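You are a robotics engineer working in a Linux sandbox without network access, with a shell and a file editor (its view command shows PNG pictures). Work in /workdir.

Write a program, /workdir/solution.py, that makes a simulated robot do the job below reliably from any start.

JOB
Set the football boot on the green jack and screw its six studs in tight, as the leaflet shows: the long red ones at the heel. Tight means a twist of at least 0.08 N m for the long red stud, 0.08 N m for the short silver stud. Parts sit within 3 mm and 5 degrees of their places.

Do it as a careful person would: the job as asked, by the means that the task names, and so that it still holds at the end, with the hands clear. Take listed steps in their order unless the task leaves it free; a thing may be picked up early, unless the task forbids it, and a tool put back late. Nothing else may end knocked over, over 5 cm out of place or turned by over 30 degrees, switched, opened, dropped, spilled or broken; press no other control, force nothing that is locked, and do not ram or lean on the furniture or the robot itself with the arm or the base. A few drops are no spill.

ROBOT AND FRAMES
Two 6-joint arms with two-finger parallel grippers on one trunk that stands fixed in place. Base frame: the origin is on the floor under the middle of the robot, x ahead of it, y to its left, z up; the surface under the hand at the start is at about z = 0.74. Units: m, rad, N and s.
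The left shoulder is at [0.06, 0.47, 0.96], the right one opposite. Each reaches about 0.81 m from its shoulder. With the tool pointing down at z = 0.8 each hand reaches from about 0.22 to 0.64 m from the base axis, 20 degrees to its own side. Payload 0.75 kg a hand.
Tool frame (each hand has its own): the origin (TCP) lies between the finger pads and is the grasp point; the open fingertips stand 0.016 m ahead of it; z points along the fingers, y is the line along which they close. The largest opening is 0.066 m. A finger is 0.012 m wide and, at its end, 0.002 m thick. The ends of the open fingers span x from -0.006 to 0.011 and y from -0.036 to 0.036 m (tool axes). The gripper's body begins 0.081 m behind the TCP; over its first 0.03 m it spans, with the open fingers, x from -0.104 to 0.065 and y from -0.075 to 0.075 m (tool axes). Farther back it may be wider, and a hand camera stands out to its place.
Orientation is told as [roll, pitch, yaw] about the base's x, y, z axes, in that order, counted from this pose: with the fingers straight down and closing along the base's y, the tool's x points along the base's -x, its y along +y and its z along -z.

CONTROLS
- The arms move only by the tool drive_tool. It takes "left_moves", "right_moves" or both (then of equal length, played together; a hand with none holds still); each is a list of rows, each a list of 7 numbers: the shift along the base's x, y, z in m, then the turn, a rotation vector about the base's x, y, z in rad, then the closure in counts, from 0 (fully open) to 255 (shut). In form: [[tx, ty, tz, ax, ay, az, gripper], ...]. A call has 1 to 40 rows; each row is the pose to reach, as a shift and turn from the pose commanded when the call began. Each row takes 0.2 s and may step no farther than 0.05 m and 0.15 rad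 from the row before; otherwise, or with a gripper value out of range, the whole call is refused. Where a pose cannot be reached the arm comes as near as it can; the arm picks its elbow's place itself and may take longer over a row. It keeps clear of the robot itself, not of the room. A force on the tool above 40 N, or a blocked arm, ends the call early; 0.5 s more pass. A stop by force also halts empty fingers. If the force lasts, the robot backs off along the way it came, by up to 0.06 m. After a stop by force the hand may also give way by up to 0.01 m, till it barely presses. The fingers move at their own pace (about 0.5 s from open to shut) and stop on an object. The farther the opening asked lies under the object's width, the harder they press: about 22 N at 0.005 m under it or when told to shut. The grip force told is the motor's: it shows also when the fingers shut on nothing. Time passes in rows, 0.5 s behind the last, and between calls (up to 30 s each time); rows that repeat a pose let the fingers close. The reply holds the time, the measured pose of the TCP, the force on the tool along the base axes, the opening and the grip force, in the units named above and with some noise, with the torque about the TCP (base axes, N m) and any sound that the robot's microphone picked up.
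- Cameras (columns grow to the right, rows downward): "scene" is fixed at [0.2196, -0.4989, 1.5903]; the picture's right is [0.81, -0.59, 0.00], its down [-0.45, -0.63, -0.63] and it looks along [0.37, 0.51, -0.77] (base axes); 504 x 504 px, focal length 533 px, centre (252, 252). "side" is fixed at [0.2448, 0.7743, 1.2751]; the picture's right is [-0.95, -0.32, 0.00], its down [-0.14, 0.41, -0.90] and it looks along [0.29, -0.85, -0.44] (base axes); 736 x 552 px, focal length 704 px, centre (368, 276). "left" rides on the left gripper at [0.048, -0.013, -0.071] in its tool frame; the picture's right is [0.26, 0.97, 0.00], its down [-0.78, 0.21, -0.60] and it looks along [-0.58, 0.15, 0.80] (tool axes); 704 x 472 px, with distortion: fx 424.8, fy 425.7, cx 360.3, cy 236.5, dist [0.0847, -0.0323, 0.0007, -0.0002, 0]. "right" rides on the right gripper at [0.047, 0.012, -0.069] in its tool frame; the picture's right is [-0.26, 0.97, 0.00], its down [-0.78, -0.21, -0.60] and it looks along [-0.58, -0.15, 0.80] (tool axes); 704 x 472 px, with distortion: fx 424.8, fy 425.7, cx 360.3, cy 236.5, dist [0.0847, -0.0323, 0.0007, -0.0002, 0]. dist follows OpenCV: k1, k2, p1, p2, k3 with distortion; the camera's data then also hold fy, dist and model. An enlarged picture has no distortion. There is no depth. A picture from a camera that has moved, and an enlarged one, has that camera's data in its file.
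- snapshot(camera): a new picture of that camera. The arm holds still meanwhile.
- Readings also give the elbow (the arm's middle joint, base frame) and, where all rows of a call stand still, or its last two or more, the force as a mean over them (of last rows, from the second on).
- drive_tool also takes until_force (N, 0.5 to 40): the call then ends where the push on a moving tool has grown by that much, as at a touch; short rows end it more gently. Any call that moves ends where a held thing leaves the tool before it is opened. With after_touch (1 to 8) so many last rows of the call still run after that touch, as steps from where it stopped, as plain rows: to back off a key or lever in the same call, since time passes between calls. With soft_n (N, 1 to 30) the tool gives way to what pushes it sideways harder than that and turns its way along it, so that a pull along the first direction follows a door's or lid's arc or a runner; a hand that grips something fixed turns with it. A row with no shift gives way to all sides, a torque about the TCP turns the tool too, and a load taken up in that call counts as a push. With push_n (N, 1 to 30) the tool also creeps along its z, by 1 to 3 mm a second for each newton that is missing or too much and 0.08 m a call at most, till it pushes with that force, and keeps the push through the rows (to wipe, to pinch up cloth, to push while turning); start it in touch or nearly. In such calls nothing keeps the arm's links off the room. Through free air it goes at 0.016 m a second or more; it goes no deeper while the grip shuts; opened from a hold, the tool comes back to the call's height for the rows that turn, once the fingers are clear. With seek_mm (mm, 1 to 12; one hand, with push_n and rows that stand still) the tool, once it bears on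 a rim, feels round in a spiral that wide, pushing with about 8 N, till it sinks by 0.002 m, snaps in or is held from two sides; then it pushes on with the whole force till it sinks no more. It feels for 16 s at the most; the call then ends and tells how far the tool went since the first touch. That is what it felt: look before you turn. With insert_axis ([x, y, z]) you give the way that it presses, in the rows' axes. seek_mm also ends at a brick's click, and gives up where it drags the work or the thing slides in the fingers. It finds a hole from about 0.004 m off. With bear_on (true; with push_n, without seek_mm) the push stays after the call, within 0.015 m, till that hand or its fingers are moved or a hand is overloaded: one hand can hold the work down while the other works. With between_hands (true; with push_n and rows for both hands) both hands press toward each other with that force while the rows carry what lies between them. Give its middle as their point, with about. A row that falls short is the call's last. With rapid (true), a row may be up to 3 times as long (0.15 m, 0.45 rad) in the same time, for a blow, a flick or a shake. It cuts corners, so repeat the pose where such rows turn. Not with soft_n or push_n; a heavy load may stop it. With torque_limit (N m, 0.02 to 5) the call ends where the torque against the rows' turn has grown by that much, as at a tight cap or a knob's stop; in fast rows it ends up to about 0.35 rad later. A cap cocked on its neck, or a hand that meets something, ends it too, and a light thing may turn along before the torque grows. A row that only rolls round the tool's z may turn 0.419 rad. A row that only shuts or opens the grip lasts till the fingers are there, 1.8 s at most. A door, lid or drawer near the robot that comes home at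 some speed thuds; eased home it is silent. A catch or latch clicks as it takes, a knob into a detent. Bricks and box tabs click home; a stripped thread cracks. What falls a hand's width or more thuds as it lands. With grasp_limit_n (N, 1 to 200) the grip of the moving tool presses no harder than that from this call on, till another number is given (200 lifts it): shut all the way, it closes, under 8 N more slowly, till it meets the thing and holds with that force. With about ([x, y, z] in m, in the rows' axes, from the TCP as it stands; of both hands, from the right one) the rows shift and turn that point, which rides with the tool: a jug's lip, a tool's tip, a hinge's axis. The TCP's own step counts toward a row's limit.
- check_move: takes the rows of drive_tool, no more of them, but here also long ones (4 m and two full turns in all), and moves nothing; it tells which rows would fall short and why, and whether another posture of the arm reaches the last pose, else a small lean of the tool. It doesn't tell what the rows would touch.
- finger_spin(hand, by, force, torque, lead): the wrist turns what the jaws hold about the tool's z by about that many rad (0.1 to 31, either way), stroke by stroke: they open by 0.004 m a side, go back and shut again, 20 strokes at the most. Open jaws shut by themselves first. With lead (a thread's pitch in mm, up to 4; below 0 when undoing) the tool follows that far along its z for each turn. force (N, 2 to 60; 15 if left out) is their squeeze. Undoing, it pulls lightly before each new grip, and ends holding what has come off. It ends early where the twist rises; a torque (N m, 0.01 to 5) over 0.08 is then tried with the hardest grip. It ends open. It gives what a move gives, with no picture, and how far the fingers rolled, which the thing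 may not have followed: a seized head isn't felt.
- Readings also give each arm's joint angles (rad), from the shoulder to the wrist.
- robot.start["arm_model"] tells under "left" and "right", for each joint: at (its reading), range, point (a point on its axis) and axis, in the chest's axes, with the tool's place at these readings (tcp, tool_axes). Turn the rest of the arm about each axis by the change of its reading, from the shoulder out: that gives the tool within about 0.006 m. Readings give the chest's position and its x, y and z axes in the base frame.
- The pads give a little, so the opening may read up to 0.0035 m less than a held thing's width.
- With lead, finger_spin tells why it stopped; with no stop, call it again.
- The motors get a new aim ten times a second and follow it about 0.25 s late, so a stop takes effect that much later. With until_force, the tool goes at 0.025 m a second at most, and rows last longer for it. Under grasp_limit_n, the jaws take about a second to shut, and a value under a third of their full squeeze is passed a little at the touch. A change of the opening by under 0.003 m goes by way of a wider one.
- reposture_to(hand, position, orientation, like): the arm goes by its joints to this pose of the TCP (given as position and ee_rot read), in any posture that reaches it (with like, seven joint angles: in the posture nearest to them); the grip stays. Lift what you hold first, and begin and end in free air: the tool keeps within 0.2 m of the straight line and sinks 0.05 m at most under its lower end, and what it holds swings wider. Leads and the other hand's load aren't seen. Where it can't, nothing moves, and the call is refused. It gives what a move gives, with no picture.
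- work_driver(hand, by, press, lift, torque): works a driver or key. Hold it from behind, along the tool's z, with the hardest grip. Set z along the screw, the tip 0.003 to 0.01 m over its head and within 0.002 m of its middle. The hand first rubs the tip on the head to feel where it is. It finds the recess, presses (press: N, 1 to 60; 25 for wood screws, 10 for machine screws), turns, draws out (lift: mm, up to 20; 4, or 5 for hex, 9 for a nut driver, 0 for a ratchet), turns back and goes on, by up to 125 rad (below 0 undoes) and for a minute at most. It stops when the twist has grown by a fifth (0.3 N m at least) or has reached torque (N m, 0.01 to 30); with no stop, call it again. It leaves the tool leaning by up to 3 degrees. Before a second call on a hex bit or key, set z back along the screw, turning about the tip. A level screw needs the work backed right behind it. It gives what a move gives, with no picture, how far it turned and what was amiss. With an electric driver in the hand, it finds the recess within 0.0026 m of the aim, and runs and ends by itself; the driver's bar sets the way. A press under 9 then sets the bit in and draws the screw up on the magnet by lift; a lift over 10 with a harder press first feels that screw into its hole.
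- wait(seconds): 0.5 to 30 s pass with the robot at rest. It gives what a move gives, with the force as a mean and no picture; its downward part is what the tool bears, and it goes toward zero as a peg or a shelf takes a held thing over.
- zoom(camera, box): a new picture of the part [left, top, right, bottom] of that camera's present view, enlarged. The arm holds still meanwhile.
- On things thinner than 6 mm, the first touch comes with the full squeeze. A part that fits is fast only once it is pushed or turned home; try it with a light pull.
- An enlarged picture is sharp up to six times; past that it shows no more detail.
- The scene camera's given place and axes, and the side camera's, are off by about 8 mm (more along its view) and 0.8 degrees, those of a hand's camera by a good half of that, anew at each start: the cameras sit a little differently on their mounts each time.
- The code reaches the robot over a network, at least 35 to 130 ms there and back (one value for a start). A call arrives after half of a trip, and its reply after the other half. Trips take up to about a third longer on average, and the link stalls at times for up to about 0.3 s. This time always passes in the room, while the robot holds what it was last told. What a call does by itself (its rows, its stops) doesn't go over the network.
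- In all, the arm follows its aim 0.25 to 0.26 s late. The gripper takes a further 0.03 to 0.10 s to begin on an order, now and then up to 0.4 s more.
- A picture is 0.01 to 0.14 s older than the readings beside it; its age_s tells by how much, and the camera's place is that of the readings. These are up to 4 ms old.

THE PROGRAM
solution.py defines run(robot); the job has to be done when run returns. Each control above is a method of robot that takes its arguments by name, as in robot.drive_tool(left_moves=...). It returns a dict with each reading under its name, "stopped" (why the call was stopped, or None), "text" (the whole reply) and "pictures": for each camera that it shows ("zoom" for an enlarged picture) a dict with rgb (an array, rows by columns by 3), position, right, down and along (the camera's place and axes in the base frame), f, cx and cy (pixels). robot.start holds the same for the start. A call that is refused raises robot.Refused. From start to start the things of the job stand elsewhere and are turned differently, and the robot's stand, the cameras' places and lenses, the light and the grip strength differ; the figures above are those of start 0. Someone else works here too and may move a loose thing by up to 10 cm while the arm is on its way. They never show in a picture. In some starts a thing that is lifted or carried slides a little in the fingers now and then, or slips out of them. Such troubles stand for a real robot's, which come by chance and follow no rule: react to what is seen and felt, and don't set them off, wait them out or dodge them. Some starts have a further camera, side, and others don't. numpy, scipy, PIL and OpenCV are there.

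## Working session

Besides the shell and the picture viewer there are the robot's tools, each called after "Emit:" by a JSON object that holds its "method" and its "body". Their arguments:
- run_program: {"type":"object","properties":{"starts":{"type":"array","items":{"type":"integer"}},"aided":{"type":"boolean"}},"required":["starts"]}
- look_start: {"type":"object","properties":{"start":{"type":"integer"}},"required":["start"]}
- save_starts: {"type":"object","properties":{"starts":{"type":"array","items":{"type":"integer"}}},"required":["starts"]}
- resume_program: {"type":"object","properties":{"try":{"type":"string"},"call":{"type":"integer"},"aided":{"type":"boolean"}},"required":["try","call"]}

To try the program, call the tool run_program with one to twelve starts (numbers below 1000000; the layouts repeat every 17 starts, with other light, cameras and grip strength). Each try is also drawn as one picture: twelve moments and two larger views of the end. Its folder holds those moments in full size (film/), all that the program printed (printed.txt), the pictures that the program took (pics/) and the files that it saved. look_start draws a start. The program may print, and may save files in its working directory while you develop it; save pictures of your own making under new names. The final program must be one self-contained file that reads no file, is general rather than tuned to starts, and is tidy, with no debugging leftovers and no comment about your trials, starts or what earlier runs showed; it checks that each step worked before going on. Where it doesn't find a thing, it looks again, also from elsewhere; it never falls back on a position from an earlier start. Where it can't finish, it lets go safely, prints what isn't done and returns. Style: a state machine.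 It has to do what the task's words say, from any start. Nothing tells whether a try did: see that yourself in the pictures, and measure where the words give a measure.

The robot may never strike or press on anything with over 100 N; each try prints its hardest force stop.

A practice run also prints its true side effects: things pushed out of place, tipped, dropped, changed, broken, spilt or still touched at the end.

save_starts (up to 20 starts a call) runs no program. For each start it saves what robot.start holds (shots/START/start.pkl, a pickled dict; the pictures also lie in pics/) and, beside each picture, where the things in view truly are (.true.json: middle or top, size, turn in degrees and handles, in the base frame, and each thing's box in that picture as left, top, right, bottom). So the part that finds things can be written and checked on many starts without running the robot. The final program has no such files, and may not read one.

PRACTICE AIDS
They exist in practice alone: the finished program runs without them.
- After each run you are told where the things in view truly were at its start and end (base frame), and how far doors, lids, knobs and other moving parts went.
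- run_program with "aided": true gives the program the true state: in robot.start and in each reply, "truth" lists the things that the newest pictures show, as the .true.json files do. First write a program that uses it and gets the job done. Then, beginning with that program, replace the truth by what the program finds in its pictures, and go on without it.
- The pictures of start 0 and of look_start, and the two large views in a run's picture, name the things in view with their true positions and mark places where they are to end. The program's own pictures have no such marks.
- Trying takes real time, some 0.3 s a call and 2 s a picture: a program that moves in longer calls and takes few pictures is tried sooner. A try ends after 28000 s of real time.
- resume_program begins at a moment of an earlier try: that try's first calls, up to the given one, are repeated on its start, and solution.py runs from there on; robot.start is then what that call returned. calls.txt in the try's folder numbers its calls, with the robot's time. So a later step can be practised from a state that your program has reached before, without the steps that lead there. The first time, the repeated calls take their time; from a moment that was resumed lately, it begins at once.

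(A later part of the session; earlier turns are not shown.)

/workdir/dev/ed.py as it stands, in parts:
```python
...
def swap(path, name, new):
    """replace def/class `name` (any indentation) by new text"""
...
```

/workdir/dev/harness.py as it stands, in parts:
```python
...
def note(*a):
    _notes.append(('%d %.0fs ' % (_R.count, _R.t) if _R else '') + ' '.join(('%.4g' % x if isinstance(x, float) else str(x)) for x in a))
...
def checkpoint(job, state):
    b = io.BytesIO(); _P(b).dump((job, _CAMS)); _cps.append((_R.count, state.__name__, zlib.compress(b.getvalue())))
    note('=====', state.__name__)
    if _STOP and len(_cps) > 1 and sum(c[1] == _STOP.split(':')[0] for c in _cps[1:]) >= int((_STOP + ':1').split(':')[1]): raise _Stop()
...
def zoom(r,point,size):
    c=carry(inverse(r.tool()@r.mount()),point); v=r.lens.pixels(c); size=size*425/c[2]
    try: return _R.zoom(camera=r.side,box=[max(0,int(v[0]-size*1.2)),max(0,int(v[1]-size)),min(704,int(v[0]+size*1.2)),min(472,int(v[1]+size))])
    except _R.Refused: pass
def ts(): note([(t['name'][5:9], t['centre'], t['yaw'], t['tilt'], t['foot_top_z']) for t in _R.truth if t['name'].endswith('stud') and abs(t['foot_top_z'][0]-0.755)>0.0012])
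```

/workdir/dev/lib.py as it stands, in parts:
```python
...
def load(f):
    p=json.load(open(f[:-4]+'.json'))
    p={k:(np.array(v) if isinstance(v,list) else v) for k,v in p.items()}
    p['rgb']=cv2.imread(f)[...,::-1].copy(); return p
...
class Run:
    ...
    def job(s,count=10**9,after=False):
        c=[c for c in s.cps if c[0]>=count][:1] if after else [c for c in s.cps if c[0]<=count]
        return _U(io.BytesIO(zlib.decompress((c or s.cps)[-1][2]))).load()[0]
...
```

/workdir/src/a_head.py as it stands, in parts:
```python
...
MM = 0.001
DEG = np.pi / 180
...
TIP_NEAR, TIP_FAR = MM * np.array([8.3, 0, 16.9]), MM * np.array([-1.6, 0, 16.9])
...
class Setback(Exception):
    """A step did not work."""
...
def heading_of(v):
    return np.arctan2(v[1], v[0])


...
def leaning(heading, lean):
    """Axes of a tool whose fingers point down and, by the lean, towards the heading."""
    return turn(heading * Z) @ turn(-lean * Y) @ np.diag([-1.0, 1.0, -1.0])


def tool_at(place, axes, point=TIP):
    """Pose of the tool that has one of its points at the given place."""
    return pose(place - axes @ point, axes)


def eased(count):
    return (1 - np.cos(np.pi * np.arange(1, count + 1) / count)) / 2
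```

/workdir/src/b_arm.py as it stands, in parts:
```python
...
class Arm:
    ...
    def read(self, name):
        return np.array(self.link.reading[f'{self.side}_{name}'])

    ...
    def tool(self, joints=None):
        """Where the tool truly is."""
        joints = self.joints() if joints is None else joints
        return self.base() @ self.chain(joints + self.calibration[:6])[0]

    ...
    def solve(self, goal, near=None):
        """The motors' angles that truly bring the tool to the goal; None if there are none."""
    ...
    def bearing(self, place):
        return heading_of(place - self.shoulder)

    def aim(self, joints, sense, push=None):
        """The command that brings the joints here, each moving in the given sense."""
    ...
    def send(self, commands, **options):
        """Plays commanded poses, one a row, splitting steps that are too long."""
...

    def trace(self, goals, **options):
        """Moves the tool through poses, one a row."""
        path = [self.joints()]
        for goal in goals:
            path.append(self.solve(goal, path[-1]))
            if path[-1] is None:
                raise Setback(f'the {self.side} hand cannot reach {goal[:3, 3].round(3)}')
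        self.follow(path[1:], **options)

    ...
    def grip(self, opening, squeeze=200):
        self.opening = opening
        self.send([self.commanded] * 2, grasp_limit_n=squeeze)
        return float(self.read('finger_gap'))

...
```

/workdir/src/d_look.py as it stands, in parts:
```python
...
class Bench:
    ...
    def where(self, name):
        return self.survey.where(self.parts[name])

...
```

```bash
cd /workdir && cat build.py dev/harness.py; ls dev tmp runs; cat dev/n.sh
```

```text
"""build.py [final] [from=RUN:CALL[:STATE]] [stop=STATE[:N]] [exp=FILE]"""
import sys, glob, pickle, base64, re
opt = dict((a + '=').split('=')[:2] for a in sys.argv[1:])
src = ''.join(open(f).read().rstrip('\n') + '\n\n\n' for f in sorted(glob.glob('/workdir/src/*.py'))).rstrip('\n') + '\n'
if 'final' in opt:
    src = ''.join(l for l in src.splitlines(True) if not l.rstrip().endswith('# dbg'))
else:
    src += open('/workdir/dev/harness.py').read()
    resume = None
    if 'from' in opt:
        run, call, state = (opt['from'] + ':').split(':')[:3]
        cps = pickle.load(open(f'/workdir/runs/{run}/cps.pkl', 'rb'))
        c = [c for c in cps if c[0] == int(call)]
        c = ([x for x in c if x[1] == state] or c)[0]
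        G = {'__name__': 'lib'}; exec(open('/workdir/dev/lib.py').read(), G); c = (c[0], c[1], G['refresh'](c[2]))
        resume = (c[0], state or c[1], base64.b64encode(c[2]).decode()); print('resume', run, resume[:2])
    src += f'_RESUME = {resume!r}\n_STOP = {opt.get("stop")!r}\n'
    if 'exp' in opt: src += open(opt['exp']).read()
compile(src, 'solution.py', 'exec')
open('/workdir/solution.py', 'w').write(src)


# ================= development harness
import pickle, io, base64, zlib, traceback, time as _time
np.set_printoptions(precision=2, suppress=True, linewidth=220)
class _Rec:
    def __init__(s, robot, count=0):
        s.r = robot; s.count = count; s.Refused = robot.Refused; s.start = robot.start
        s.log = [('start', {}, s.strip(robot.start))]; s.truth = {}; s.t = 0; s.take(robot.start)
    def take(s, r):
        if r.get('truth'): s.truth = r['truth']
        if 'time' in r: s.t = r['time']
    def strip(s, r):
        r = dict(r); r['pictures'] = {c: {k: v for k, v in p.items() if k != 'rgb'} for c, p in r.get('pictures', {}).items()}; return r
    def __getattr__(s, n):
        def f(**k):
            s.count += 1
            try: r = getattr(s.r, n)(**k)
            except s.Refused as e:
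                s.log.append((n, k, {'refused': str(e), 'pictures': {}})); raise
            s.log.append((n, k, dict(s.strip(r), count=s.count))); s.take(r)
            if r.get('stopped'): note('STOPPED', r['stopped'])
            for key in r:
                if 'sound' in key or 'hear' in key: note('SOUND', key, r[key])
            return r
        return f
_R = None; _notes = []; _cps = []
def note(*a):
    _notes.append(('%d %.0fs ' % (_R.count, _R.t) if _R else '') + ' '.join(('%.4g' % x if isinstance(x, float) else str(x)) for x in a))
def truth(name): return [t for t in _R.truth if name in t['name']]
def peek(cam, place=None, size=0.08):
    if cam not in _CAMS: return
    if place is None: return _R.snapshot(camera=cam)
    p = _CAMS[cam]; d = np.array(place) - p['position']; z = d @ p['along']
    u, v, h = p['cx'] + p['f'] * (d @ p['right']) / z, p['cy'] + p['f'] * (d @ p['down']) / z, p['f'] * size / z
    try: return _R.zoom(camera=cam, box=[int(max(u - h, 0)), int(max(v - h, 0)), int(min(u + h, 2 * p['cx'])), int(min(v + h, 2 * p['cy']))])
    except _R.Refused: pass
def draw(name, view, marks, frame):
    im = cv2.resize(view.rgb.astype(np.uint8)[..., ::-1], None, fx=2, fy=2)
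    for a, b in zip(marks.pixels, view.lens.pixels(carry(frame, marks.points))):
        cv2.circle(im, tuple((2 * a).astype(int).tolist()), 2, (0, 0, 255), -1); cv2.circle(im, tuple((2 * b).astype(int).tolist()), 1, (0, 255, 255), -1)
    cv2.imwrite('dbg_%04d_%s.jpg' % (_R.count, name), im)
class _P(pickle.Pickler):
    def persistent_id(s, o):
        if isinstance(o, _Rec): return 'robot'
        if isinstance(o, type) and globals().get(o.__name__) is o and o.__module__ == Job.__module__: return 'class ' + o.__name__
        if isinstance(o, View): return 'none'
        if isinstance(o, np.ndarray) and o.dtype == np.uint8 and o.size > 100000: return 'none'
class _U(pickle.Unpickler):
    def persistent_load(s, i): return _R if i == 'robot' else None if i == 'none' else globals()[i[6:]]
class _Stop(BaseException): pass
def checkpoint(job, state):
    b = io.BytesIO(); _P(b).dump((job, _CAMS)); _cps.append((_R.count, state.__name__, zlib.compress(b.getvalue())))
    note('=====', state.__name__)
    if _STOP and len(_cps) > 1 and sum(c[1] == _STOP.split(':')[0] for c in _cps[1:]) >= int((_STOP + ':1').split(':')[1]): raise _Stop()
_plain_run = run
def run(robot):
    global _R, _CAMS
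    _R = _Rec(robot, _RESUME[0] if _RESUME else 0)
    try:
        if _RESUME:
            job, _CAMS = _U(io.BytesIO(zlib.decompress(base64.b64decode(_RESUME[2])))).load()
            if 'left_position' in robot.start: job.link.reading = robot.start
            if 'patch' in globals(): patch(job)
            if 'experiment' in globals(): checkpoint(job, job.run); experiment(job)
            else: job.run(getattr(job, _RESUME[1]))
        else:
            _CAMS = {c: p for c, p in _R.log[0][2]['pictures'].items() if c in ('scene', 'side')}
            _plain_run(_R)
    except _Stop: pass
    except Exception:
        note(traceback.format_exc()); print(traceback.format_exc()[-600:])
    finally:
        open('notes.txt', 'w').write('\n'.join(_notes) + '\n')
        pickle.dump(_R.log, open('log.pkl', 'wb')); pickle.dump(_cps, open('cps.pkl', 'wb'))
def st(a, tag): note(tag, 'tip', carry(a.tool(), TIP) * 1000, 'F', a.read('ft_force'), 'M', a.read('moment'), 'gap', float(a.read('finger_gap')), float(a.read('grasp_force')), 'cmd-q', (a.joints(a.commanded) - a.joints()) * 1000)
def tb(): note([(t['name'][:8], t['centre'], t['yaw'], t['tilt'], t['foot_top_z']) for t in _R.truth if 'boot' in t['name'] or 'board' in t['name']])
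def zoom(r,point,size):
    c=carry(inverse(r.tool()@r.mount()),point); v=r.lens.pixels(c); size=size*425/c[2]
    try: return _R.zoom(camera=r.side,box=[max(0,int(v[0]-size*1.2)),max(0,int(v[1]-size)),min(704,int(v[0]+size*1.2)),min(472,int(v[1]+size))])
    except _R.Refused: pass
def ts(): note([(t['name'][5:9], t['centre'], t['yaw'], t['tilt'], t['foot_top_z']) for t in _R.truth if t['name'].endswith('stud') and abs(t['foot_top_z'][0]-0.755)>0.0012])
dev:
arm0.py
base.py
cam.py
ed.py
harness.py
kin.py
lib.py
n.sh
off.py
plotq.py
show.py

runs:
002_start1
003_start1
004_start0
005_start0
006_start1
006_start13
006_start15
006_start3
006_start5
006_start7
007_start11
007_start12
007_start2
009_start0
009_start2
010_start0
010_start2
011_start0
012_start0
013_start0
013_start2
014_start2
015_start2
016_start2
017_start0
018_start0
019_start2
020_start2
021_start2
022_start2
023_start0
024_start0
025_start0
026_start0
027_start0
028_start0
029_start0

tmp:
a.png
an1.py
an2.py
an3.py
b.png
boot.pkl
boot.py
boot2.py
e.py
err.pkl
err.py
err2.py
fing.py
g.py
jack.py
m0.png
m1.png
mont.py
mv.py
ortho.py
t1.py
t2.py
x1.py
#!/bin/bash
# n.sh [count] [from-pattern] [drop-pattern]: notes of the latest runs
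cd /workdir; for R in $(ls runs | sort | tail -${1:-1}); do echo "### $R"; sed -n "/${2:-.}/,\$p" runs/$R/notes.txt | grep -Ev "${3:-^$}" | sed -E 's/ +/ /g' | cut -c1-200; done
```

```bash
cd /workdir && cat tmp/x1.py; cat tmp/e.py | head -80; cat dev/lib.py dev/show.py dev/ed.py; dev/n.sh 1 | head -40; cat runs/027_start0/notes.txt | cut -c1-200
```

```text
def experiment(job):
    a,r,b=job.left,job.right,job.bench
    S=job.S+0.03*Z; r.point=TIP_NEAR; r.trim*=0.6
    def G(psi,h): return tool_at(S+h*Z,leaning(r.bearing(S)+psi*DEG,42*DEG),TIP_NEAR)
    def w(t): note(t,-r.miss(G(0,0))*1000,(r.joints(r.commanded)-r.joints())*1000)
    r.follow([r.joints()]); r.grip(0.028); r.line(G(30,0))
    for n in (14,9):
        cmds=[]; send=r.send
        def rec(c,**o): cmds.append(c); send(c,**o)
        r.send=rec
        r.trace([G(30-60*s,0) for s in eased(n)]); r.trace([G(-30+60*s,0) for s in eased(n)]); del r.send
        for k in range(8):
            r.send(cmds[0]); r.send(cmds[1]); w('back')
exec(open('/workdir/dev/ed.py').read())
swap('b_arm.py','solve','''
    def posture(self, goal):
        """Rough joint angles for a pose, with the elbow up and the wrist bent forwards."""
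        wrist = carry(goal, -HAND_LENGTH * Z) - self.shoulder
        fold = np.arccos(min(np.linalg.norm(wrist) / ARM_LENGTH, 1))
        rise = np.arcsin(unit(wrist)[2])
        joints = np.array([heading_of(wrist) * self.axes[0, 2], np.pi / 2 - rise - fold - ELBOW_KINK,
                           2 * fold + ELBOW_KINK, 0, 0, 0])
        frame, _, axes = self.chain(joints)
        forearm = np.array([np.cross(axes[4], axes[3]), axes[4], axes[3]])
        joints[3:] = Rotation.from_matrix(forearm @ goal[:3, :3] @ frame[:3, :3].T @ forearm.T).as_euler('ZYZ')
        joints[5] *= np.sign(axes[3] @ axes[5])
        return joints

    def solve(self, goal, near=None):
        """The motors' angles that truly bring the tool to the goal; None if there are none."""
        if self.stretch(goal) > FULL_REACH:
            return None
        goal = inverse(self.base()) @ goal
        joints = self.unchain(goal, self.posture(goal) if near is None else near + self.calibration[:6])
        if joints is None:
            return None
        joints -= self.calibration[:6]
        free = np.all((joints > self.limits[:, 0] + 0.06) & (joints < self.limits[:, 1] - 0.11))
        return joints if free and joints[4] > 0.12 else None
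''')
rep('a_head.py','HAND_LENGTH = 0.2\n','ARM_LENGTH, HAND_LENGTH, ELBOW_KINK = 0.606, 0.2, 0.197\n')
import glob,json,pickle,sys,os,time
for _f in sorted(glob.glob('/workdir/src/*.py')): exec(compile(open(_f).read(),_f,'exec'))
np.set_printoptions(precision=2,suppress=True,linewidth=200)
def load(f):
    p=json.load(open(f[:-4]+'.json'))
    p={k:(np.array(v) if isinstance(v,list) else v) for k,v in p.items()}
    p['rgb']=cv2.imread(f)[...,::-1].copy(); return p
class FakeRobot:
    class Refused(Exception): pass
    def __init__(s,start): s.start=start
import io,zlib
def note(*a): print(*a)
def draw(*a): pass
def checkpoint(*a): pass
def peek(*a,**k): pass
class _U(pickle.Unpickler):
    def persistent_load(s,i): return None if i in('robot','none') else globals()[i[6:]]
class Run:
    """pictures of a run by call number, and the job at its checkpoints"""
    def __init__(s,name):
        s.d='/workdir/runs/'+name; s.log=pickle.load(open(s.d+'/log.pkl','rb')); s.cps=pickle.load(open(s.d+'/cps.pkl','rb'))
        files=sorted([f for f in glob.glob(s.d+'/pics/*.png')],key=lambda f:int(os.path.basename(f).split('_')[0]))
        s.pics={}; last=s.log[0][2]; items=[]
        for n,k,r in s.log[1:]:
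            if 'left_position' in r: last=r
            for c in r['pictures']: items.append((r['count'],c,k.get('camera'),last,r))
        for f,(count,c,cam,last,r) in zip(files[-len(items):],items): s.pics[count]=(f,cam,last,r['pictures'][c])
    def job(s,count=10**9,after=False):
        c=[c for c in s.cps if c[0]>=count][:1] if after else [c for c in s.cps if c[0]<=count]
        return _U(io.BytesIO(zlib.decompress((c or s.cps)[-1][2]))).load()[0]
    def view(s,count,job=None):
        f,cam,last,p=s.pics[count]; job=job or s.job(count); job.link.reading=last
        return View(dict(p,rgb=cv2.imread(f)[...,::-1].copy()),getattr(job,cam,None)),job
def mont(ims,nc,out='/workdir/tmp/a.png',sc=1):
    ims=[cv2.resize(np.ascontiguousarray(i),None,fx=sc,fy=sc,interpolation=cv2.INTER_AREA if sc<1 else cv2.INTER_CUBIC) for i in ims]
    H=max(i.shape[0] for i in ims); W=max(i.shape[1] for i in ims); M=np.zeros(((len(ims)+nc-1)//nc*H,nc*W,3),np.uint8)
    for k,i in enumerate(ims): M[k//nc*H:,k%nc*W:][:i.shape[0],:i.shape[1]]=i
    cv2.imwrite(out,M)
def label(im,t,sc=0.6): im=np.ascontiguousarray(im); cv2.putText(im,str(t),(4,int(28*sc)),0,sc,(0,255,255),1+(sc>0.7)); return im
def gravity(arm,joints):
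    frame, points, axes = arm.chain(joints)
    weights = ((2, 11.8, (points[1] + points[2]) / 2), (3, 9.8, (points[2] + points[4]) / 2), (4, 3.9, points[4]), (6, 9.8, carry(frame, [-0.008, 0, -0.11])))
    torque = np.zeros(6)
    for count, weight, centre in weights: torque[:count] -= weight * np.cross(axes[:count], centre - points[:count])[:, 2]
    return torque
def moves(R):
    """(count, arm, q before, commanded joint path, q after, reply) for every drive_tool"""
    job=R.job(0,True); job.link.reading=R.log[0][2]; out=[]
    for n,k,r in R.log[1:]:
        if 'refused' in r: continue
        if n=='reposture_to': getattr(job,k['hand']).commanded=pose(k['position'],leaning(k['orientation'][2],0))
        if n=='snapshot' and k['camera'] in('left','right'):
            a=getattr(job,k['camera']); p=r['pictures'][a.side]; T=pose(p['position'],np.array([p['right'],p['down'],p['along']]).T)@inverse(from_vector(MOUNTS[a.side]))
            a.reading_offset=(a.reading_offset+T[:3,3]-a.read('position'))/2
        if n=='drive_tool':
            for a in (job.left,job.right):
                if a.side+'_moves' in k:
                    q0=a.joints(); C=[pose(a.commanded[:3,3]+w[:3],turn(w[3:6])@a.commanded[:3,:3]) for w in k[a.side+'_moves']]
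                    qc=[q0]
                    for c in [a.commanded]+C:
                        x=a.unchain(c,qc[-1]); qc.append(qc[-1] if x is None else x)
                    job.link.reading=r; a.commanded=a.read_pose() if r['stopped'] else C[-1]
                    out.append((r['count'],a,q0,np.array(qc[1:]),a.joints(),r))
        if 'left_position' in r: job.link.reading=r
    return out
def refresh(blob):
    job,cams=_U(io.BytesIO(zlib.decompress(blob))).load(); new=Job(FakeRobot(pickle.load(open('/workdir/shots/0/start.pkl','rb'))))
    job.link.robot=new.link.robot
    for a,b in ((job,new),(job.left,new.left),(job.right,new.right),(job.bench,new.bench),(job.bench.survey,new.bench.survey),(job.link,new.link)):
        for k,v in b.__dict__.items(): a.__dict__.setdefault(k,v)
    class P(pickle.Pickler):
        def persistent_id(s,o):
            if isinstance(o,FakeRobot): return 'robot'
            if isinstance(o,type) and globals().get(o.__name__) is o and o.__module__==Job.__module__: return 'class '+o.__name__
    b=io.BytesIO(); P(b).dump((job,cams)); return zlib.compress(b.getvalue())
"""show.py RUN ncols scale [from-to | counts...] [cam=NAME]: montage of a run's pictures by call number -> tmp/a.png"""
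exec(open('/workdir/dev/lib.py').read())
R=Run(sys.argv[1]); sel=[]; cam=[a[4:] for a in sys.argv[4:] if a.startswith('cam=')]; sc=float(sys.argv[3])
for a in [a for a in sys.argv[4:] if '=' not in a] or ['0-99999']:
    lo,hi=(a+'-'+a).split('-')[:2]; sel+=[c for c in R.pics if int(lo)<=c<=int(hi) and (not cam or R.pics[c][1] in cam)]
def fit(i): k=sc*472/i.shape[0]; return cv2.resize(i,None,fx=k,fy=k,interpolation=cv2.INTER_AREA)
mont([label(fit(cv2.imread(R.pics[c][0])),f'{c} {R.pics[c][1]}',0.5) for c in sel],int(sys.argv[2])); print(sel)
import re
def swap(path, name, new):
    """replace def/class `name` (any indentation) by new text"""
    path='/workdir/src/'+path
    s=open(path).read(); ms=list(re.finditer(r'^( *)(def|class) '+name+r'\b',s,re.M)); assert len(ms)==1,(name,len(ms)); m=ms[0]; ind=len(m.group(1))
    lines=s[m.start():].splitlines(True); n=1; last=1
    while n<len(lines) and (not lines[n].strip() or len(lines[n])-len(lines[n].lstrip())>ind):
        n+=1
        if lines[n-1].strip(): last=n
    if new.strip(): open(path,'w').write(s[:m.start()]+new.strip('\n')+'\n'+''.join(lines[last:]))
    else: open(path,'w').write(s[:m.start()]+''.join(lines[n:]))
def rep(path,a,b,count=1):
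    path='/workdir/src/'+path; s=open(path).read(); assert s.count(a)==count,(a,s.count(a)); open(path,'w').write(s.replace(a,b))
### 029_start0
147 241s ===== run
154 260s back [0.83 1.86 1.98] [ -5.93 -21.13 5.55 15.21 -2.62 -18.41]
156 268s back [0.18 1.29 2.32] [ -4.87 -18.12 1.01 11.59 -3.61 -13.22]
158 276s back [0.85 1.98 3.05] [ -3.71 -22.56 10.18 7.14 -8.59 -9.24]
160 284s back [0.52 1.2 2.56] [ -3.17 -21.54 8.04 8.66 -10.37 -8.6 ]
162 291s back [0.19 0.68 3.67] [ -2.82 -15.53 -0.5 6.56 -5.61 -1.84]
164 299s back [1.43 0.87 3.55] [ -2.14 -18.13 2.59 5.67 -2.63 -4.62]
166 307s back [0.77 1.45 3.91] [ -4.35 -17.41 3.5 10.38 -3.69 -8.46]
168 314s back [1.07 0.02 1.96] [ -1.84 -16.9 -3.56 6.88 -0.22 -6.72]
172 330s back [0.56 0.45 2.03] [ -4.03 -21.45 6.4 13.33 -7.33 -12.25]
174 337s back [0.88 0.03 2.64] [ -2.88 -19.68 4.19 10.99 -5.72 -10.51]
176 345s back [ 0.77 -0. 3.36] [ -2.3 -17.99 2.48 7.91 -5.2 -7.4 ]
178 353s back [ 1.09 -0.28 2.72] [ -2.79 -18.71 2.75 12.46 -4.08 -14.08]
180 360s back [-0.11 -0.06 2.85] [ -3.86 -14.72 -4.35 10.41 -1.65 -8.03]
182 368s back [-0.22 -0.65 3.55] [ -3.08 -12.3 -6.45 10.26 -2.31 -9.63]
184 376s back [1.04 0.65 2.95] [ -3.13 -18.79 1.55 6.7 -0.76 -3.08]
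186 383s back [0.53 0.39 2.94] [ -3.75 -16.92 -0.95 9.3 -0.94 -6.35]
121 205s ===== run
129 223s nudge [-0.84 -1.12 -2.25] step [-0.73  0.    5.68  0.    0.    0.  ] short [-0.65 -1.97  4.54  7.69 -3.56 -5.11]
130 225s nudge [-0.35  0.27  0.46] step [0.   0.   0.   3.52 0.   0.  ] short [-0.05  2.26  2.07 -1.19 -3.47  1.43]
131 227s nudge [ 0.18 -0.56 -1.96] step [ 0.    0.    6.36  0.   -6.88  0.  ] short [-0.38 -0.85  8.48  4.44 -3.49 -8.89]
132 228s nudge [-0.9  -0.55 -2.2 ] step [0.   0.   5.23 0.   0.   0.  ] short [ 0.18  0.43  2.42  1.03 -0.5   3.3 ]
133 230s nudge [-0.48  0.03 -1.21] step [0.   0.   2.67 0.   0.   0.  ] short [ 0.46 -0.97  5.82  3.56 -7.32  0.15]
133 230s 9 [ 0.02 -0.71  9.92]
135 230s [(' sil', [0.586, -0.049, 0.911], -141.0, 1, [0.902, 0.92])]
135 230s  tip [577.62 -42.69 915.13] F [-1.4 -1.2  0.3] M [-0.1   0.07  0.08] gap 0.0149 22 cmd-q [ -1.1  -30.57   5.02   6.29  -8.03  -2.05]
136 233s 6 [-0.77  0.37  5.67]
138 233s [(' sil', [0.586, -0.048, 0.906], -140.0, 0, [0.897, 0.915])]
138 233s  tip [576.81 -41.68 910.92] F [-2.3 -0.4 -2.2] M [ 0.15 -0.19 -0.09] gap 0.0149 22.1 cmd-q [ -2.49 -29.19  -1.49   2.11  -1.58   2.82]
139 235s 4 [0.09 0.52 5.22]
141 235s [(' sil', [0.587, -0.047, 0.907], -141.0, 0, [0.899, 0.916])]
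141 235s  tip [577.72 -41.52 910.45] F [-12.4  -7.3  -3.1] M [ 0.1  -0.16 -0.09] gap 0.0149 21.8 cmd-q [ -2.76 -33.31  12.94  11.65 -11.81 -13.63]
142 238s 2 [1.31 0.65 4.97]
144 238s [(' sil', [0.588, -0.048, 0.906], -141.0, 1, [0.897, 0.915])]
144 238s  tip [578.89 -41.45 910.25] F [7.6 4.7 0.7] M [-0.06  0.03  0.01] gap 0.0149 22.4 cmd-q [ -1.   -28.98   5.72   1.25  -0.72  -3.66]
145 241s 0 [2.02 0.26 4.49]
147 241s [(' sil', [0.588, -0.048, 0.905], -141.0, 0, [0.896, 0.914])]
147 241s  tip [579.6  -41.86 909.78] F [-6.3 -3.7 -0.7] M [ 0.13 -0.14 -0.09] gap 0.0149 21.5 cmd-q [  0.44 -27.79   7.62   0.23  -2.07  -3.16]
147 241s ===== done
```

View /workdir/start0/pics/000_scene.png

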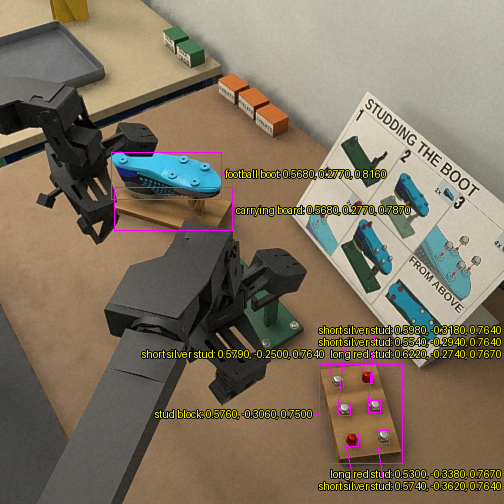

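```bash
cd /workdir && ls runs/028_start0; sed -E 's/ +/ /g' runs/028_start0/notes.txt | cut -c1-190 | tail -24; tail -n 40 runs/028_start0/*.py 2>/dev/null | cut -c1-220 | tail -32
```

```text
calls.txt
cps.pkl
film
film.png
log.pkl
notes.txt
pics
printed.txt
solution.py
291 546s nudge [-1.56 -0.49 -1.84] step [0. 0. 3.45 0. 4.68 0. ] short [-0.24 1.56 -0.1 7.21 4.09 -2.89]
292 547s closed [0.3 0.32 3.98] psi 30.0 gap 14.9 22.1 [ 0.2 0.8 -0.7] [ 0. -0.14 -0.06]
293 551s turned 24 [0.41 0.64 2.81] psi -30.1 gap 14.9 22.1 [-5.3 -6.6 5.3] [ 0.15 -0.07 0.04]
294 551s [(' sil', [0.588, -0.047, 0.902], 160.0, 2, [0.893, 0.911])]
295 553s opened [-1.04 -0.81 -4.7 ] psi -30.4 gap 27.9 0.1 [-2.8 -3. 0.9] [ 0.09 -0.06 0.03]
296 556s back [ 0.04 -0.03 5.69] psi 30.0 gap 27.9 0.1 [-11.5 -5.8 -0.4] [-0.01 -0.22 -0.12]
297 558s nudge [-0.04 0.03 -2.69] step [ 1.35 -0. 8.84 0. -10.86 0. ] short [ 1.3 -1.67 8.88 2.1 -3.71 -3.88]
298 560s nudge [-1.44 0.08 -2.04] step [1.27 0. 4.99 0. 0. 0. ] short [ -1.94 -0.31 -11.95 2.68 8.81 -2.95]
299 561s nudge [1.35 0.56 4.52] step [ -1.58 0. -13.3 0. 10.09 0. ] short [ 0.3 1.39 14.89 7.02 -10.31 -11.68]
300 563s STOPPED stopped in row 2 (right hand): the held thing left the tool; the commanded pose is now the measured one
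300 563s Traceback (most recent call last):
 File "solution.py", line 1204, in run
 if 'experiment' in globals(): checkpoint(job, job.run); experiment(job)
 ~~~~~~~~~~^^^^^
 File "solution.py", line 1237, in experiment
 r.grip(0); w('closed')
 ~~~~~~^^^
 File "solution.py", line 374, in grip
 self.send([self.commanded] * 2, grasp_limit_n=squeeze)
 ~~~~~~~~~^^^^^^^^^^^^^^^^^^^^^^^^^^^^^^^^^^^^^^^^^^^^^
 File "solution.py", line 297, in send
 raise Setback(reply['stopped'])
<run_path>.Setback: stopped in row 2 (right hand): the held thing left the tool; the commanded pose is now the measured one

            _CAMS = {c: p for c, p in _R.log[0][2]['pictures'].items() if c in ('scene', 'side')}
            _plain_run(_R)
    except _Stop: pass
    except Exception:
        note(traceback.format_exc()); print(traceback.format_exc()[-600:])
    finally:
        open('notes.txt', 'w').write('\n'.join(_notes) + '\n')
        pickle.dump(_R.log, open('log.pkl', 'wb')); pickle.dump(_cps, open('cps.pkl', 'wb'))
def st(a, tag): note(tag, 'tip', carry(a.tool(), TIP) * 1000, 'F', a.read('ft_force'), 'M', a.read('moment'), 'gap', float(a.read('finger_gap')), float(a.read('grasp_force')), 'cmd-q', (a.joints(a.commanded) - a.joints()
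def tb(): note([(t['name'][:8], t['centre'], t['yaw'], t['tilt'], t['foot_top_z']) for t in _R.truth if 'boot' in t['name'] or 'board' in t['name']])
def zoom(r,point,size):
    c=carry(inverse(r.tool()@r.mount()),point); v=r.lens.pixels(c); size=size*425/c[2]
    try: return _R.zoom(camera=r.side,box=[max(0,int(v[0]-size*1.2)),max(0,int(v[1]-size)),min(704,int(v[0]+size*1.2)),min(472,int(v[1]+size))])
    except _R.Refused: pass
def ts(): note([(t['name'][5:9], t['centre'], t['yaw'], t['tilt'], t['foot_top_z']) for t in _R.truth if t['name'].endswith('stud') and abs(t['foot_top_z'][0]-0.755)>0.0012])
_RESUME = (147, 'done', 'eJzMfAc8Vv3/t00oVErIJpG9w/meUGRl781l75mZnVlEstImGZmR6pwjkhQZqSiZ2bOUEnkupN+47+6757mf5/X8z6uXc13f8zmf+f6M7+EUTnLeqoVg40jaZutq7ePDpuphk659MCI9NJ03icTVyd0lPYly84r6+petS6TeHjYevumO5NpJ5N44azsnd4eNdXI
_STOP = None
def experiment(job):
    a,r,b=job.left,job.right,job.bench
    S=job.S; r.point=TIP_NEAR; r.trim*=0.6
    def G(psi,h): return tool_at(S+h*Z,leaning(r.bearing(S)+psi*DEG,42*DEG),TIP_NEAR)
    def w(t): note(t,-r.miss(G(0,0))*1000,'psi %.1f'%((heading_of(r.tool()[:3,1])-np.pi/2-r.bearing(S))/DEG),'gap',r.read('finger_gap')*1000,r.read('grasp_force'),r.read('ft_force'),r.read('moment'))
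    for k in range(26):
        h=carry(r.tool(),TIP_NEAR)[2]-S[2]
        r.trace([G(30-60*s,h) for s in eased(14)],push=-1.5*Z,free=False); w('turned %d'%k)
        if k<3 or k%3==0: zoom(a,S+0.006*Z,0.018); ts()
        r.grip(0.028); w('opened')
        h=max(6.5-0.16*k,3)*MM
        r.trace([G(-30+60*s,h+2*MM*np.sin(np.pi*s)) for s in eased(14)]); w('back')
        r.settle(G(30,h),1.5*MM,1.5*MM,3)
        r.grip(0); w('closed')
    checkpoint(job,job.done)
```

```bash
cd /workdir && cat > tmp/t1.py <<'E'
exec(open('/workdir/dev/lib.py').read())
for s in list(range(34))+[39,1005,500005]:
    T={}
    for f in glob.glob(f'shots/{s}/pics/*.true.json'):
        d=json.load(open(f))
        for t in (d if isinstance(d,list) else d.get('things',d)): T[t['name']]=t
    j=[t for n,t in T.items() if 'jack' in n]
    if s==0: print(T.keys(), j)
    st=pickle.load(open(f'shots/{s}/start.pkl','rb'))
    print(s,[(n[:6],t['centre'][:2],t['yaw']) for n,t in T.items() if 'block' in n or 'jack' in n or 'boot' in n], st['chest position'], 'side' in st['pictures'])
E
python tmp/t1.py; grep -h "jack \[" runs/*/notes.txt | cut -c1-200 | sed -E 's/ +/ /g'
```

```text
dict_keys(['football boot', 'long red stud', 'short silver stud', 'stud block', 'carrying board']) []
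0 [('footba', [0.568, 0.277], -147.0), ('stud b', [0.576, -0.306], -119.0)] [-0.0001, 0.0002, 0.9602] True
1 [('footba', [0.615, 0.272], 162.0), ('stud b', [0.477, -0.254], -79.0)] [0.0, -0.0, 0.9599] True
2 [('footba', [0.444, 0.176], 165.0), ('stud b', [0.501, -0.277], -65.0)] [-0.0, 0.0, 0.96] True
3 [('footba', [0.534, 0.265], -147.0), ('stud b', [0.481, -0.254], -111.0)] [0.0001, 0.0, 0.9599] True
4 [('footba', [0.538, 0.283], -146.0), ('stud b', [0.472, -0.319], -116.0)] [-0.0001, -0.0, 0.96] True
5 [('footba', [0.602, 0.336], -164.0), ('stud b', [0.504, -0.255], -124.0)] [-0.0, -0.0001, 0.96] True
6 [('footba', [0.453, 0.211], 150.0), ('stud b', [0.425, -0.25], -83.0)] [0.0001, 0.0001, 0.9599] True
7 [('footba', [0.612, 0.259], -167.0), ('stud b', [0.526, -0.32], -78.0)] [-0.0, -0.0001, 0.9599] True
8 [('footba', [0.497, 0.253], 156.0), ('stud b', [0.492, -0.265], -75.0)] [-0.0, -0.0002, 0.9598] True
9 [('footba', [0.533, 0.267], 169.0), ('stud b', [0.537, -0.296], -90.0)] [-0.0, 0.0002, 0.9599] True
10 [('footba', [0.539, 0.284], 162.0), ('stud b', [0.438, -0.17], -55.0)] [0.0, 0.0002, 0.96] True
11 [('footba', [0.478, 0.232], 164.0), ('stud b', [0.549, -0.322], -80.0)] [0.0001, 0.0001, 0.96] True
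12 [('footba', [0.428, 0.145], 176.0), ('stud b', [0.537, -0.339], -61.0)] [-0.0001, -0.0, 0.96] True
13 [('footba', [0.604, 0.317], -170.0), ('stud b', [0.583, -0.319], -109.0)] [0.0001, -0.0, 0.96] True
14 [('footba', [0.464, 0.262], 172.0), ('stud b', [0.44, -0.176], -62.0)] [-0.0001, -0.0001, 0.9601] True
15 [('footba', [0.615, 0.268], 175.0), ('stud b', [0.546, -0.335], -118.0)] [0.0001, 0.0001, 0.96] True
16 [('footba', [0.499, 0.256], 146.0), ('stud b', [0.577, -0.306], -64.0)] [-0.0001, 0.0002, 0.9599] True
17 [('footba', [0.568, 0.277], -147.0), ('stud b', [0.576, -0.306], -119.0)] [0.0001, -0.0001, 0.9601] True
18 [('footba', [0.615, 0.272], 162.0), ('stud b', [0.477, -0.254], -79.0)] [-0.0001, 0.0001, 0.96] True
19 [('footba', [0.444, 0.176], 165.0), ('stud b', [0.501, -0.277], -65.0)] [0.0003, 0.0001, 0.9599] True
20 [('footba', [0.534, 0.265], -147.0), ('stud b', [0.481, -0.254], -111.0)] [0.0002, -0.0, 0.96] True
21 [('footba', [0.538, 0.283], -146.0), ('stud b', [0.472, -0.319], -116.0)] [-0.0, -0.0001, 0.96] True
22 [('footba', [0.602, 0.336], -164.0), ('stud b', [0.504, -0.255], -124.0)] [0.0, 0.0002, 0.96] True
23 [('footba', [0.453, 0.211], 150.0), ('stud b', [0.425, -0.25], -83.0)] [-0.0001, -0.0, 0.96] True
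24 [('footba', [0.612, 0.259], -167.0), ('stud b', [0.526, -0.32], -78.0)] [-0.0001, -0.0001, 0.9602] True
25 [('footba', [0.497, 0.253], 156.0), ('stud b', [0.492, -0.265], -75.0)] [-0.0001, -0.0001, 0.9601] True
26 [('footba', [0.533, 0.267], 169.0), ('stud b', [0.537, -0.296], -90.0)] [-0.0001, -0.0, 0.96] True
27 [('footba', [0.539, 0.284], 162.0), ('stud b', [0.438, -0.17], -55.0)] [0.0001, 0.0001, 0.9601] True
28 [('footba', [0.478, 0.231], 164.0), ('stud b', [0.549, -0.323], -80.0)] [0.0, 0.0001, 0.96] True
29 [('footba', [0.428, 0.145], 176.0), ('stud b', [0.537, -0.339], -61.0)] [0.0001, -0.0, 0.9601] True
30 [('footba', [0.604, 0.317], -170.0), ('stud b', [0.583, -0.319], -109.0)] [0.0001, -0.0, 0.9599] True
31 [('footba', [0.464, 0.262], 172.0), ('stud b', [0.439, -0.176], -62.0)] [0.0, 0.0003, 0.96] True
32 [('footba', [0.615, 0.268], 175.0), ('stud b', [0.546, -0.335], -118.0)] [-0.0001, -0.0, 0.9599] True
33 [('footba', [0.499, 0.256], 146.0), ('stud b', [0.577, -0.306], -64.0)] [0.0001, -0.0001, 0.9599] True
39 [('footba', [0.602, 0.336], -164.0), ('stud b', [0.504, -0.256], -124.0)] [-0.0, -0.0001, 0.96] True
1005 [('footba', [0.444, 0.176], 165.0), ('stud b', [0.501, -0.277], -65.0)] [0.0, 0.0, 0.9601] True
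500005 [('footba', [0.615, 0.272], 162.0), ('stud b', [0.477, -0.254], -79.0)] [0.0001, -0.0001, 0.9598] True
31 50s boot [ 558.28 280.33 870.25 2.17 -0.3 -2561.45] jack [ 551.27 -16.5 739.06 -2.42 1.32 -3137.72]
31 49s boot [ 446.92 176.02 870.53 -0.41 -0.42 2878.14] jack [ 562.94 -20.38 739.03 -0.36 0.19 3140.76]
60 84s 5 [ 0.15 0.09 -0.25 -0.68 -0.13 0.08 -0.15 0.48 0.37 -0.02] in jack [ 2.29 -1.15 190.07 -189.28 8.87 36.2 ] slip [ -0.9 1.1 -4.29 -164.63 18.26 42. ]
31 51s boot [ 557.93 280.36 870.4 1.53 -1.17 -2559.91] jack [ 550.66 -16.03 738.95 -1.92 1.47 -3136.55]
49 83s boot in jack [ 1.15 3.29 222.06 18.2 83.52 60.39] hole-pin [-3.02 5.14 44.55] tip in boot [ -4.77 -11.07 -20.43]
56 94s boot in jack [ 0.08 -0.41 192.35 30.34 -0.58 1.7 ] hole-pin [ 0.28 2.9 13.71] tip in boot [ -5.19 -10.73 -20.19]
63 104s boot in jack [ -2.01 -1.19 177.19 14.46 0.66 15.87] hole-pin [-0.79 0.39 -0.19] tip in boot [ -5.29 -10.76 -20.32]
66 105s boot in jack [ -2.67 2.75 173.66 -32.03 14.83 30.8 ] hole-pin [-1.67 -0.65 0.14] tip in boot [ -5.1 -10.23 -20.61]
69 108s boot in jack [ -5.44 2.1 176.2 -45.25 21.76 37.7 ] hole-pin [-4.56 -2.68 3.82] tip in boot [ -4.56 -10.15 -20.38]
72 110s boot in jack [ -4.1 4.79 172.69 -43.8 35.03 26.51] hole-pin [-5.57 0.12 0.22] tip in boot [ -5.03 -10.07 -20.88]
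75 113s boot in jack [ 1.2 8.55 169.59 -80.19 50.48 10.09] hole-pin [-3.2 0.14 0.43] tip in boot [ -4.67 -10.72 -21.68]
78 116s boot in jack [ 0.42 8.82 169.58 -76.61 55.37 16.77] hole-pin [-3.93 0.76 0.11] tip in boot [ -4.52 -10.79 -21.51]
81 120s boot in jack [ 0.69 9.62 169.79 -72.72 55.57 19.72] hole-pin [-3.44 1.95 -0.03] tip in boot [ -4.42 -10.74 -21.63]
84 124s boot in jack [ 0.62 10.37 170.44 -68.57 57.31 15.63] hole-pin [-4.06 3.13 0.26] tip in boot [ -4.63 -11. -22.14]
88 127s boot in jack [ 4.42 14.15 166.51 -112.98 86.97 8.09] hole-pin [-3.82 2.48 0.63] tip in boot [ -5.44 -10.92 -17.95]
90 130s boot in jack [ 4.44 14.16 166.48 -111.48 89.27 7.79] hole-pin [-4.07 2.64 0.48] tip in boot [ 2.44 -26.35 29.55]
31 50s boot [ 446.56 176. 870.36 -0.08 -0.39 2877.57] jack [ 562.82 -20.27 739.15 -0.97 0.34 3140.27]
45 77s boot in jack [ -2.13 2.78 221.91 37.57 68.43 41.17] hole-pin [-6.32 6.81 42.84] tip in boot [ -6. -12.46 -22.43]
52 87s boot in jack [ -2.58 -3.07 198.11 52.88 6.39 4.4 ] hole-pin [-2.93 2.75 17.72] tip in boot [ -5.81 -12.55 -22.66]
59 97s boot in jack [ -1.56 -4.66 186.08 67.13 9.23 -0.03] hole-pin [-2.58 2.77 4.61] tip in boot [ -5.78 -12.6 -22.68]
66 105s boot in jack [ -2.63 -6.49 186.45 84.26 6.13 2.37] hole-pin [-3.13 2.89 3.72] tip in boot [ -5.65 -12.53 -22.56]
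73 114s boot in jack [ -1.81 -7.39 181.06 17.92 3.96 28.85] hole-pin [ 0.1 -5.41 3.4 ] tip in boot [ -5.88 -12.19 -23.25]
80 123s boot in jack [ -1.38 -1.32 182.26 31.33 6.33 1.73] hole-pin [-1.93 2.1 3.54] tip in boot [ -5.87 -12.02 -22.88]
83 125s boot in jack [ -4.19 0.06 182.71 47.44 18.89 12.03] hole-pin [-5.3 5.26 2.75] tip in boot [ -5.93 -12.35 -23.07]
86 128s boot in jack [ -2.98 0.25 178.47 23.08 23.2 11.73] hole-pin [-4.56 2.76 0.42] tip in boot [ -5.85 -12.11 -22.93]
89 130s boot in jack [ -2.85 1.39 176.77 6.41 15.43 24.84] hole-pin [-2.49 2.09 0.05] tip in boot [ -5.95 -12.21 -23.02]
92 133s boot in jack [ -5.39 2.33 176.49 -1.52 27.48 29.38] hole-pin [-5.94 2.16 0.42] tip in boot [ -5.93 -12.04 -23.01]
95 136s boot in jack [ -5.96 3.74 175.3 -15.07 43.98 32.92] hole-pin [-7.95 2.09 0.39] tip in boot [ -5.97 -12.3 -22.66]
98 139s boot in jack [ -4.54 4.17 174.97 -17.04 48.39 24.95] hole-pin [-7.66 2.3 0.26] tip in boot [ -5.74 -12.04 -22.83]
101 143s boot in jack [ -8.57 3.76 176.26 -3.77 52.05 42.65] hole-pin [-10.67 3.31 0.43] tip in boot [ -5.9 -12.31 -22.59]
105 146s boot in jack [ -4.78 6.79 173.39 -37.27 62.66 13.86] hole-pin [-10.27 2.78 0.51] tip in boot [ -7.53 -12.13 -19.66]
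107 149s boot in jack [ -3.3 11.83 166.55 -114.34 -19.71 -70.66] hole-pin [-7.5 0.18 0.39] tip in boot [ 10.08 -31.07 30.03]
49 83s boot in jack [ 1.12 3.31 222.01 18.33 83.62 60.31] hole-pin [-3.07 5.18 44.49] tip in boot [ -4.71 -11.3 -20.77]
49 83s boot in jack [ 1.13 3.22 222.06 18.32 83.52 60.52] hole-pin [-3.03 5.09 44.55] tip in boot [ -4.81 -11.1 -20.93]
56 95s boot in jack [ 0.33 -3.04 195.53 18.31 2.65 8.71] hole-pin [ 0.75 -1.05 17.85] tip in boot [ -5.31 -10.42 -20.65]
45 81s boot in jack [ 1.1 0.15 217.58 7.06 80.39 37.99] hole-pin [-4.48 0.81 41.03] tip in boot [ -6.21 -10.24 -22.98]
47 84s boot in jack [ 2.81 -0.12 197.91 6.26 47.01 -3.07] hole-pin [-2.52 0.57 21.32] tip in boot [ -5.94 -9.94 -22.49]
52 92s boot in jack [ 2.42 2.69 184.13 5.69 47.7 5.46] hole-pin [-2.3 3.3 7.57] tip in boot [ -6.07 -10.15 -22.41]
57 100s boot in jack [ 3.31 1.6 182.16 7.65 38.53 5.28] hole-pin [-0.43 2.42 5.41] tip in boot [ -6.1 -10.2 -22.53]
59 108s boot in jack [ 3.86 2.54 168.94 -12.37 36.25 10.5 ] hole-pin [ 0.84 1.19 -6.18] tip in boot [ -6.14 -10.31 -22.55]
62 111s boot in jack [ 3.94 2.2 163.32 -17.31 34.56 8.4 ] hole-pin [ 0.94 0.33 -11.39] tip in boot [ -5.63 -10.63 -22.83]
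65 113s boot in jack [ 3.43 3.25 160.74 -20.84 34.13 12.37] hole-pin [ 0.81 1. -13.68] tip in boot [ -5.79 -10.29 -22.54]
68 115s boot in jack [ 2.86 3.06 161.07 -18.1 35.9 14.63] hole-pin [ 0.23 1.1 -13.58] tip in boot [ -5.59 -10.18 -22.32]
71 118s boot in jack [ 2.26 3.29 160.25 -19.07 34.92 20.33] hole-pin [ 0.21 1.22 -14.33] tip in boot [ -6. -9.99 -22.4 ]
75 121s boot in jack [ 1.2 0.19 158.96 2.54 -0.63 6.55] hole-pin [ 1.81 0.47 -17.45] tip in boot [ -5.73 -7.6 -20.5 ]
77 125s boot in jack [ 1.1 0.14 158.92 -0.11 0.79 7.24] hole-pin [ 1.61 0.13 -17.27] tip in boot [ 13.09 -17.86 26.18]
89 150s boot in jack [ -0.22 1.65 159.81 1.38 2.86 0.11] [ 550.59 -18.18 898.18 0.37 -0.12 -3138.71]
```

```bash
cd /workdir && cat > tmp/e.py <<'E'
exec(open('/workdir/dev/ed.py').read())
swap('b_arm.py','follow','''
    def lead(self, path, push=None):
        """The commands that take the joints along a path, each led by its dead band."""
        path = np.array(path)
        path = np.where(np.ptp(path, axis=0) > self.LEAST_TRAVEL, path, path[0])
        sense, commands = np.zeros(6), []
        for before, joints in zip(path, path[1:]):
            sense = np.clip(sense + (joints - before) / 0.0003, -1, 1)
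            commands.append(self.aim(joints, sense, push))
        return commands + commands[-1:] * 2, sense

    def follow(self, path, push=None, free=True):
        """Moves through joint angles; long moves in free air teach the dead bands."""
        start = self.joints()
        commands, sense = self.lead([start, *path], push)
        self.send(commands)
        if free:
            taught = (np.abs(sense) == 1) & (sense * (path[-1] - start) > 0.03)
            short = np.clip(path[-1] - self.joints(), -0.008, 0.008) * taught * self.LEARNING
            self.trim = np.clip(self.trim + short, -self.TRIM_RANGE, self.TRIM_RANGE)
            self.extra_band = np.clip(self.extra_band + sense * short, -self.BAND_RANGE, self.BAND_RANGE)

    def plan(self, goals):
        """The joint angles for each of a run of poses."""
        path = [self.joints()]
        for goal in goals:
            path.append(self.solve(goal, path[-1]))
            if path[-1] is None:
                raise Setback(f'the {self.side} hand cannot reach {goal[:3, 3].round(3)}')
        return path[1:]
''')
swap('b_arm.py','trace','''
    def trace(self, goals, **options):
        """Moves the tool through poses, one a row."""
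        self.follow(self.plan(goals), **options)
''')
E
python tmp/e.py; cat > tmp/x1.py <<'E'
def experiment(job):
    a,r,b=job.left,job.right,job.bench
    S=job.S; r.point=TIP_NEAR; note(r.trim*1000,r.extra_band*1000); r.trim*=0.3; r.extra_band*=0
    off=np.zeros(3)
    def G(psi,h,o=0): return tool_at(S+h*Z+o,leaning(r.bearing(S)+psi*DEG,42*DEG),TIP_NEAR)
    def w(t): note(t,-r.miss(G(0,0))*1000,'psi %.1f'%((heading_of(r.tool()[:3,1])-np.pi/2-r.bearing(S))/DEG),'gap',r.read('finger_gap')*1000,r.read('grasp_force'),r.read('ft_force'),r.read('moment'))
    def sweep(p0,p1,h,n,push=None): r.send(r.lead(r.plan([G(p0+(p1-p0)*s,h,off) for s in [0,*eased(n)]]),push)[0])
    for k in range(23):
        h=max(4.5-0.1*k,2.8)*MM
        sweep(30,-30,h,9); w('turned %d'%k)
        if k<3 or k%4==0: zoom(a,S+0.006*Z,0.018); ts()
        r.grip(0.026); w('opened')
        for _ in range(4):
            sweep(-30,30,h,9); w('back')
            miss=r.miss(G(30,h)); off+=0.5*miss
            if np.linalg.norm(miss[:2])<2*MM and abs(miss[2])<2*MM: break
            sweep(30,-30,h,9)
        r.grip(0)
    job.off=off; ts()
    checkpoint(job,job.done)
E
python build.py from=027_start0:147 exp=tmp/x1.py
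```

```text
resume 027_start0 (147, 'done')
```

Emit:
{"method": "resume_program", "body": {"try": "027_start0", "call": 147, "aided": true}}

```text
start 0: the program ran to its end; ended at 476 s after 100 calls; force stops 0; side effects: boot stud is still touched; picture: runs/030_start0/film.png
truly, at the start (base frame, m): football boot middle [0.568, 0.277, 0.816], turned -147.0 degrees; long red stud middle [0.53, -0.338, 0.767], turned -119.0 degrees; long red stud middle [0.622, -0.274, 0.767], turned -119.0 degrees; short silver stud middle [0.579, -0.25, 0.764], turned -119.0 degrees; short silver stud middle [0.554, -0.294, 0.764], turned -119.0 degrees; short silver stud middle [0.598, -0.318, 0.764], turned -119.0 degrees; short silver stud middle [0.574, -0.362, 0.764], turned -119.0 degrees; stud block middle [0.576, -0.306, 0.75], turned -119.0 degrees; carrying board middle [0.568, 0.277, 0.787], turned -147.0 degrees
truly, at the end (base frame, m): football boot middle [0.56, -0.02, 0.844], turned -180.0 degrees; long red stud middle [0.53, -0.338, 0.767], turned -119.0 degrees; long red stud middle [0.622, -0.274, 0.767], turned -119.0 degrees; short silver stud middle [0.579, -0.25, 0.764], turned -119.0 degrees; short silver stud middle [0.586, -0.047, 0.903], turned -81.0 degrees; short silver stud middle [0.598, -0.318, 0.764], turned -119.0 degrees; short silver stud middle [0.574, -0.362, 0.764], turned -119.0 degrees; leaflet middle [0.839, -0.111, 0.873], turned -97.0 degrees; stud block middle [0.576, -0.306, 0.75], turned -119.0 degrees; carrying board middle [0.568, 0.277, 0.787], turned -147.0 degrees
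```

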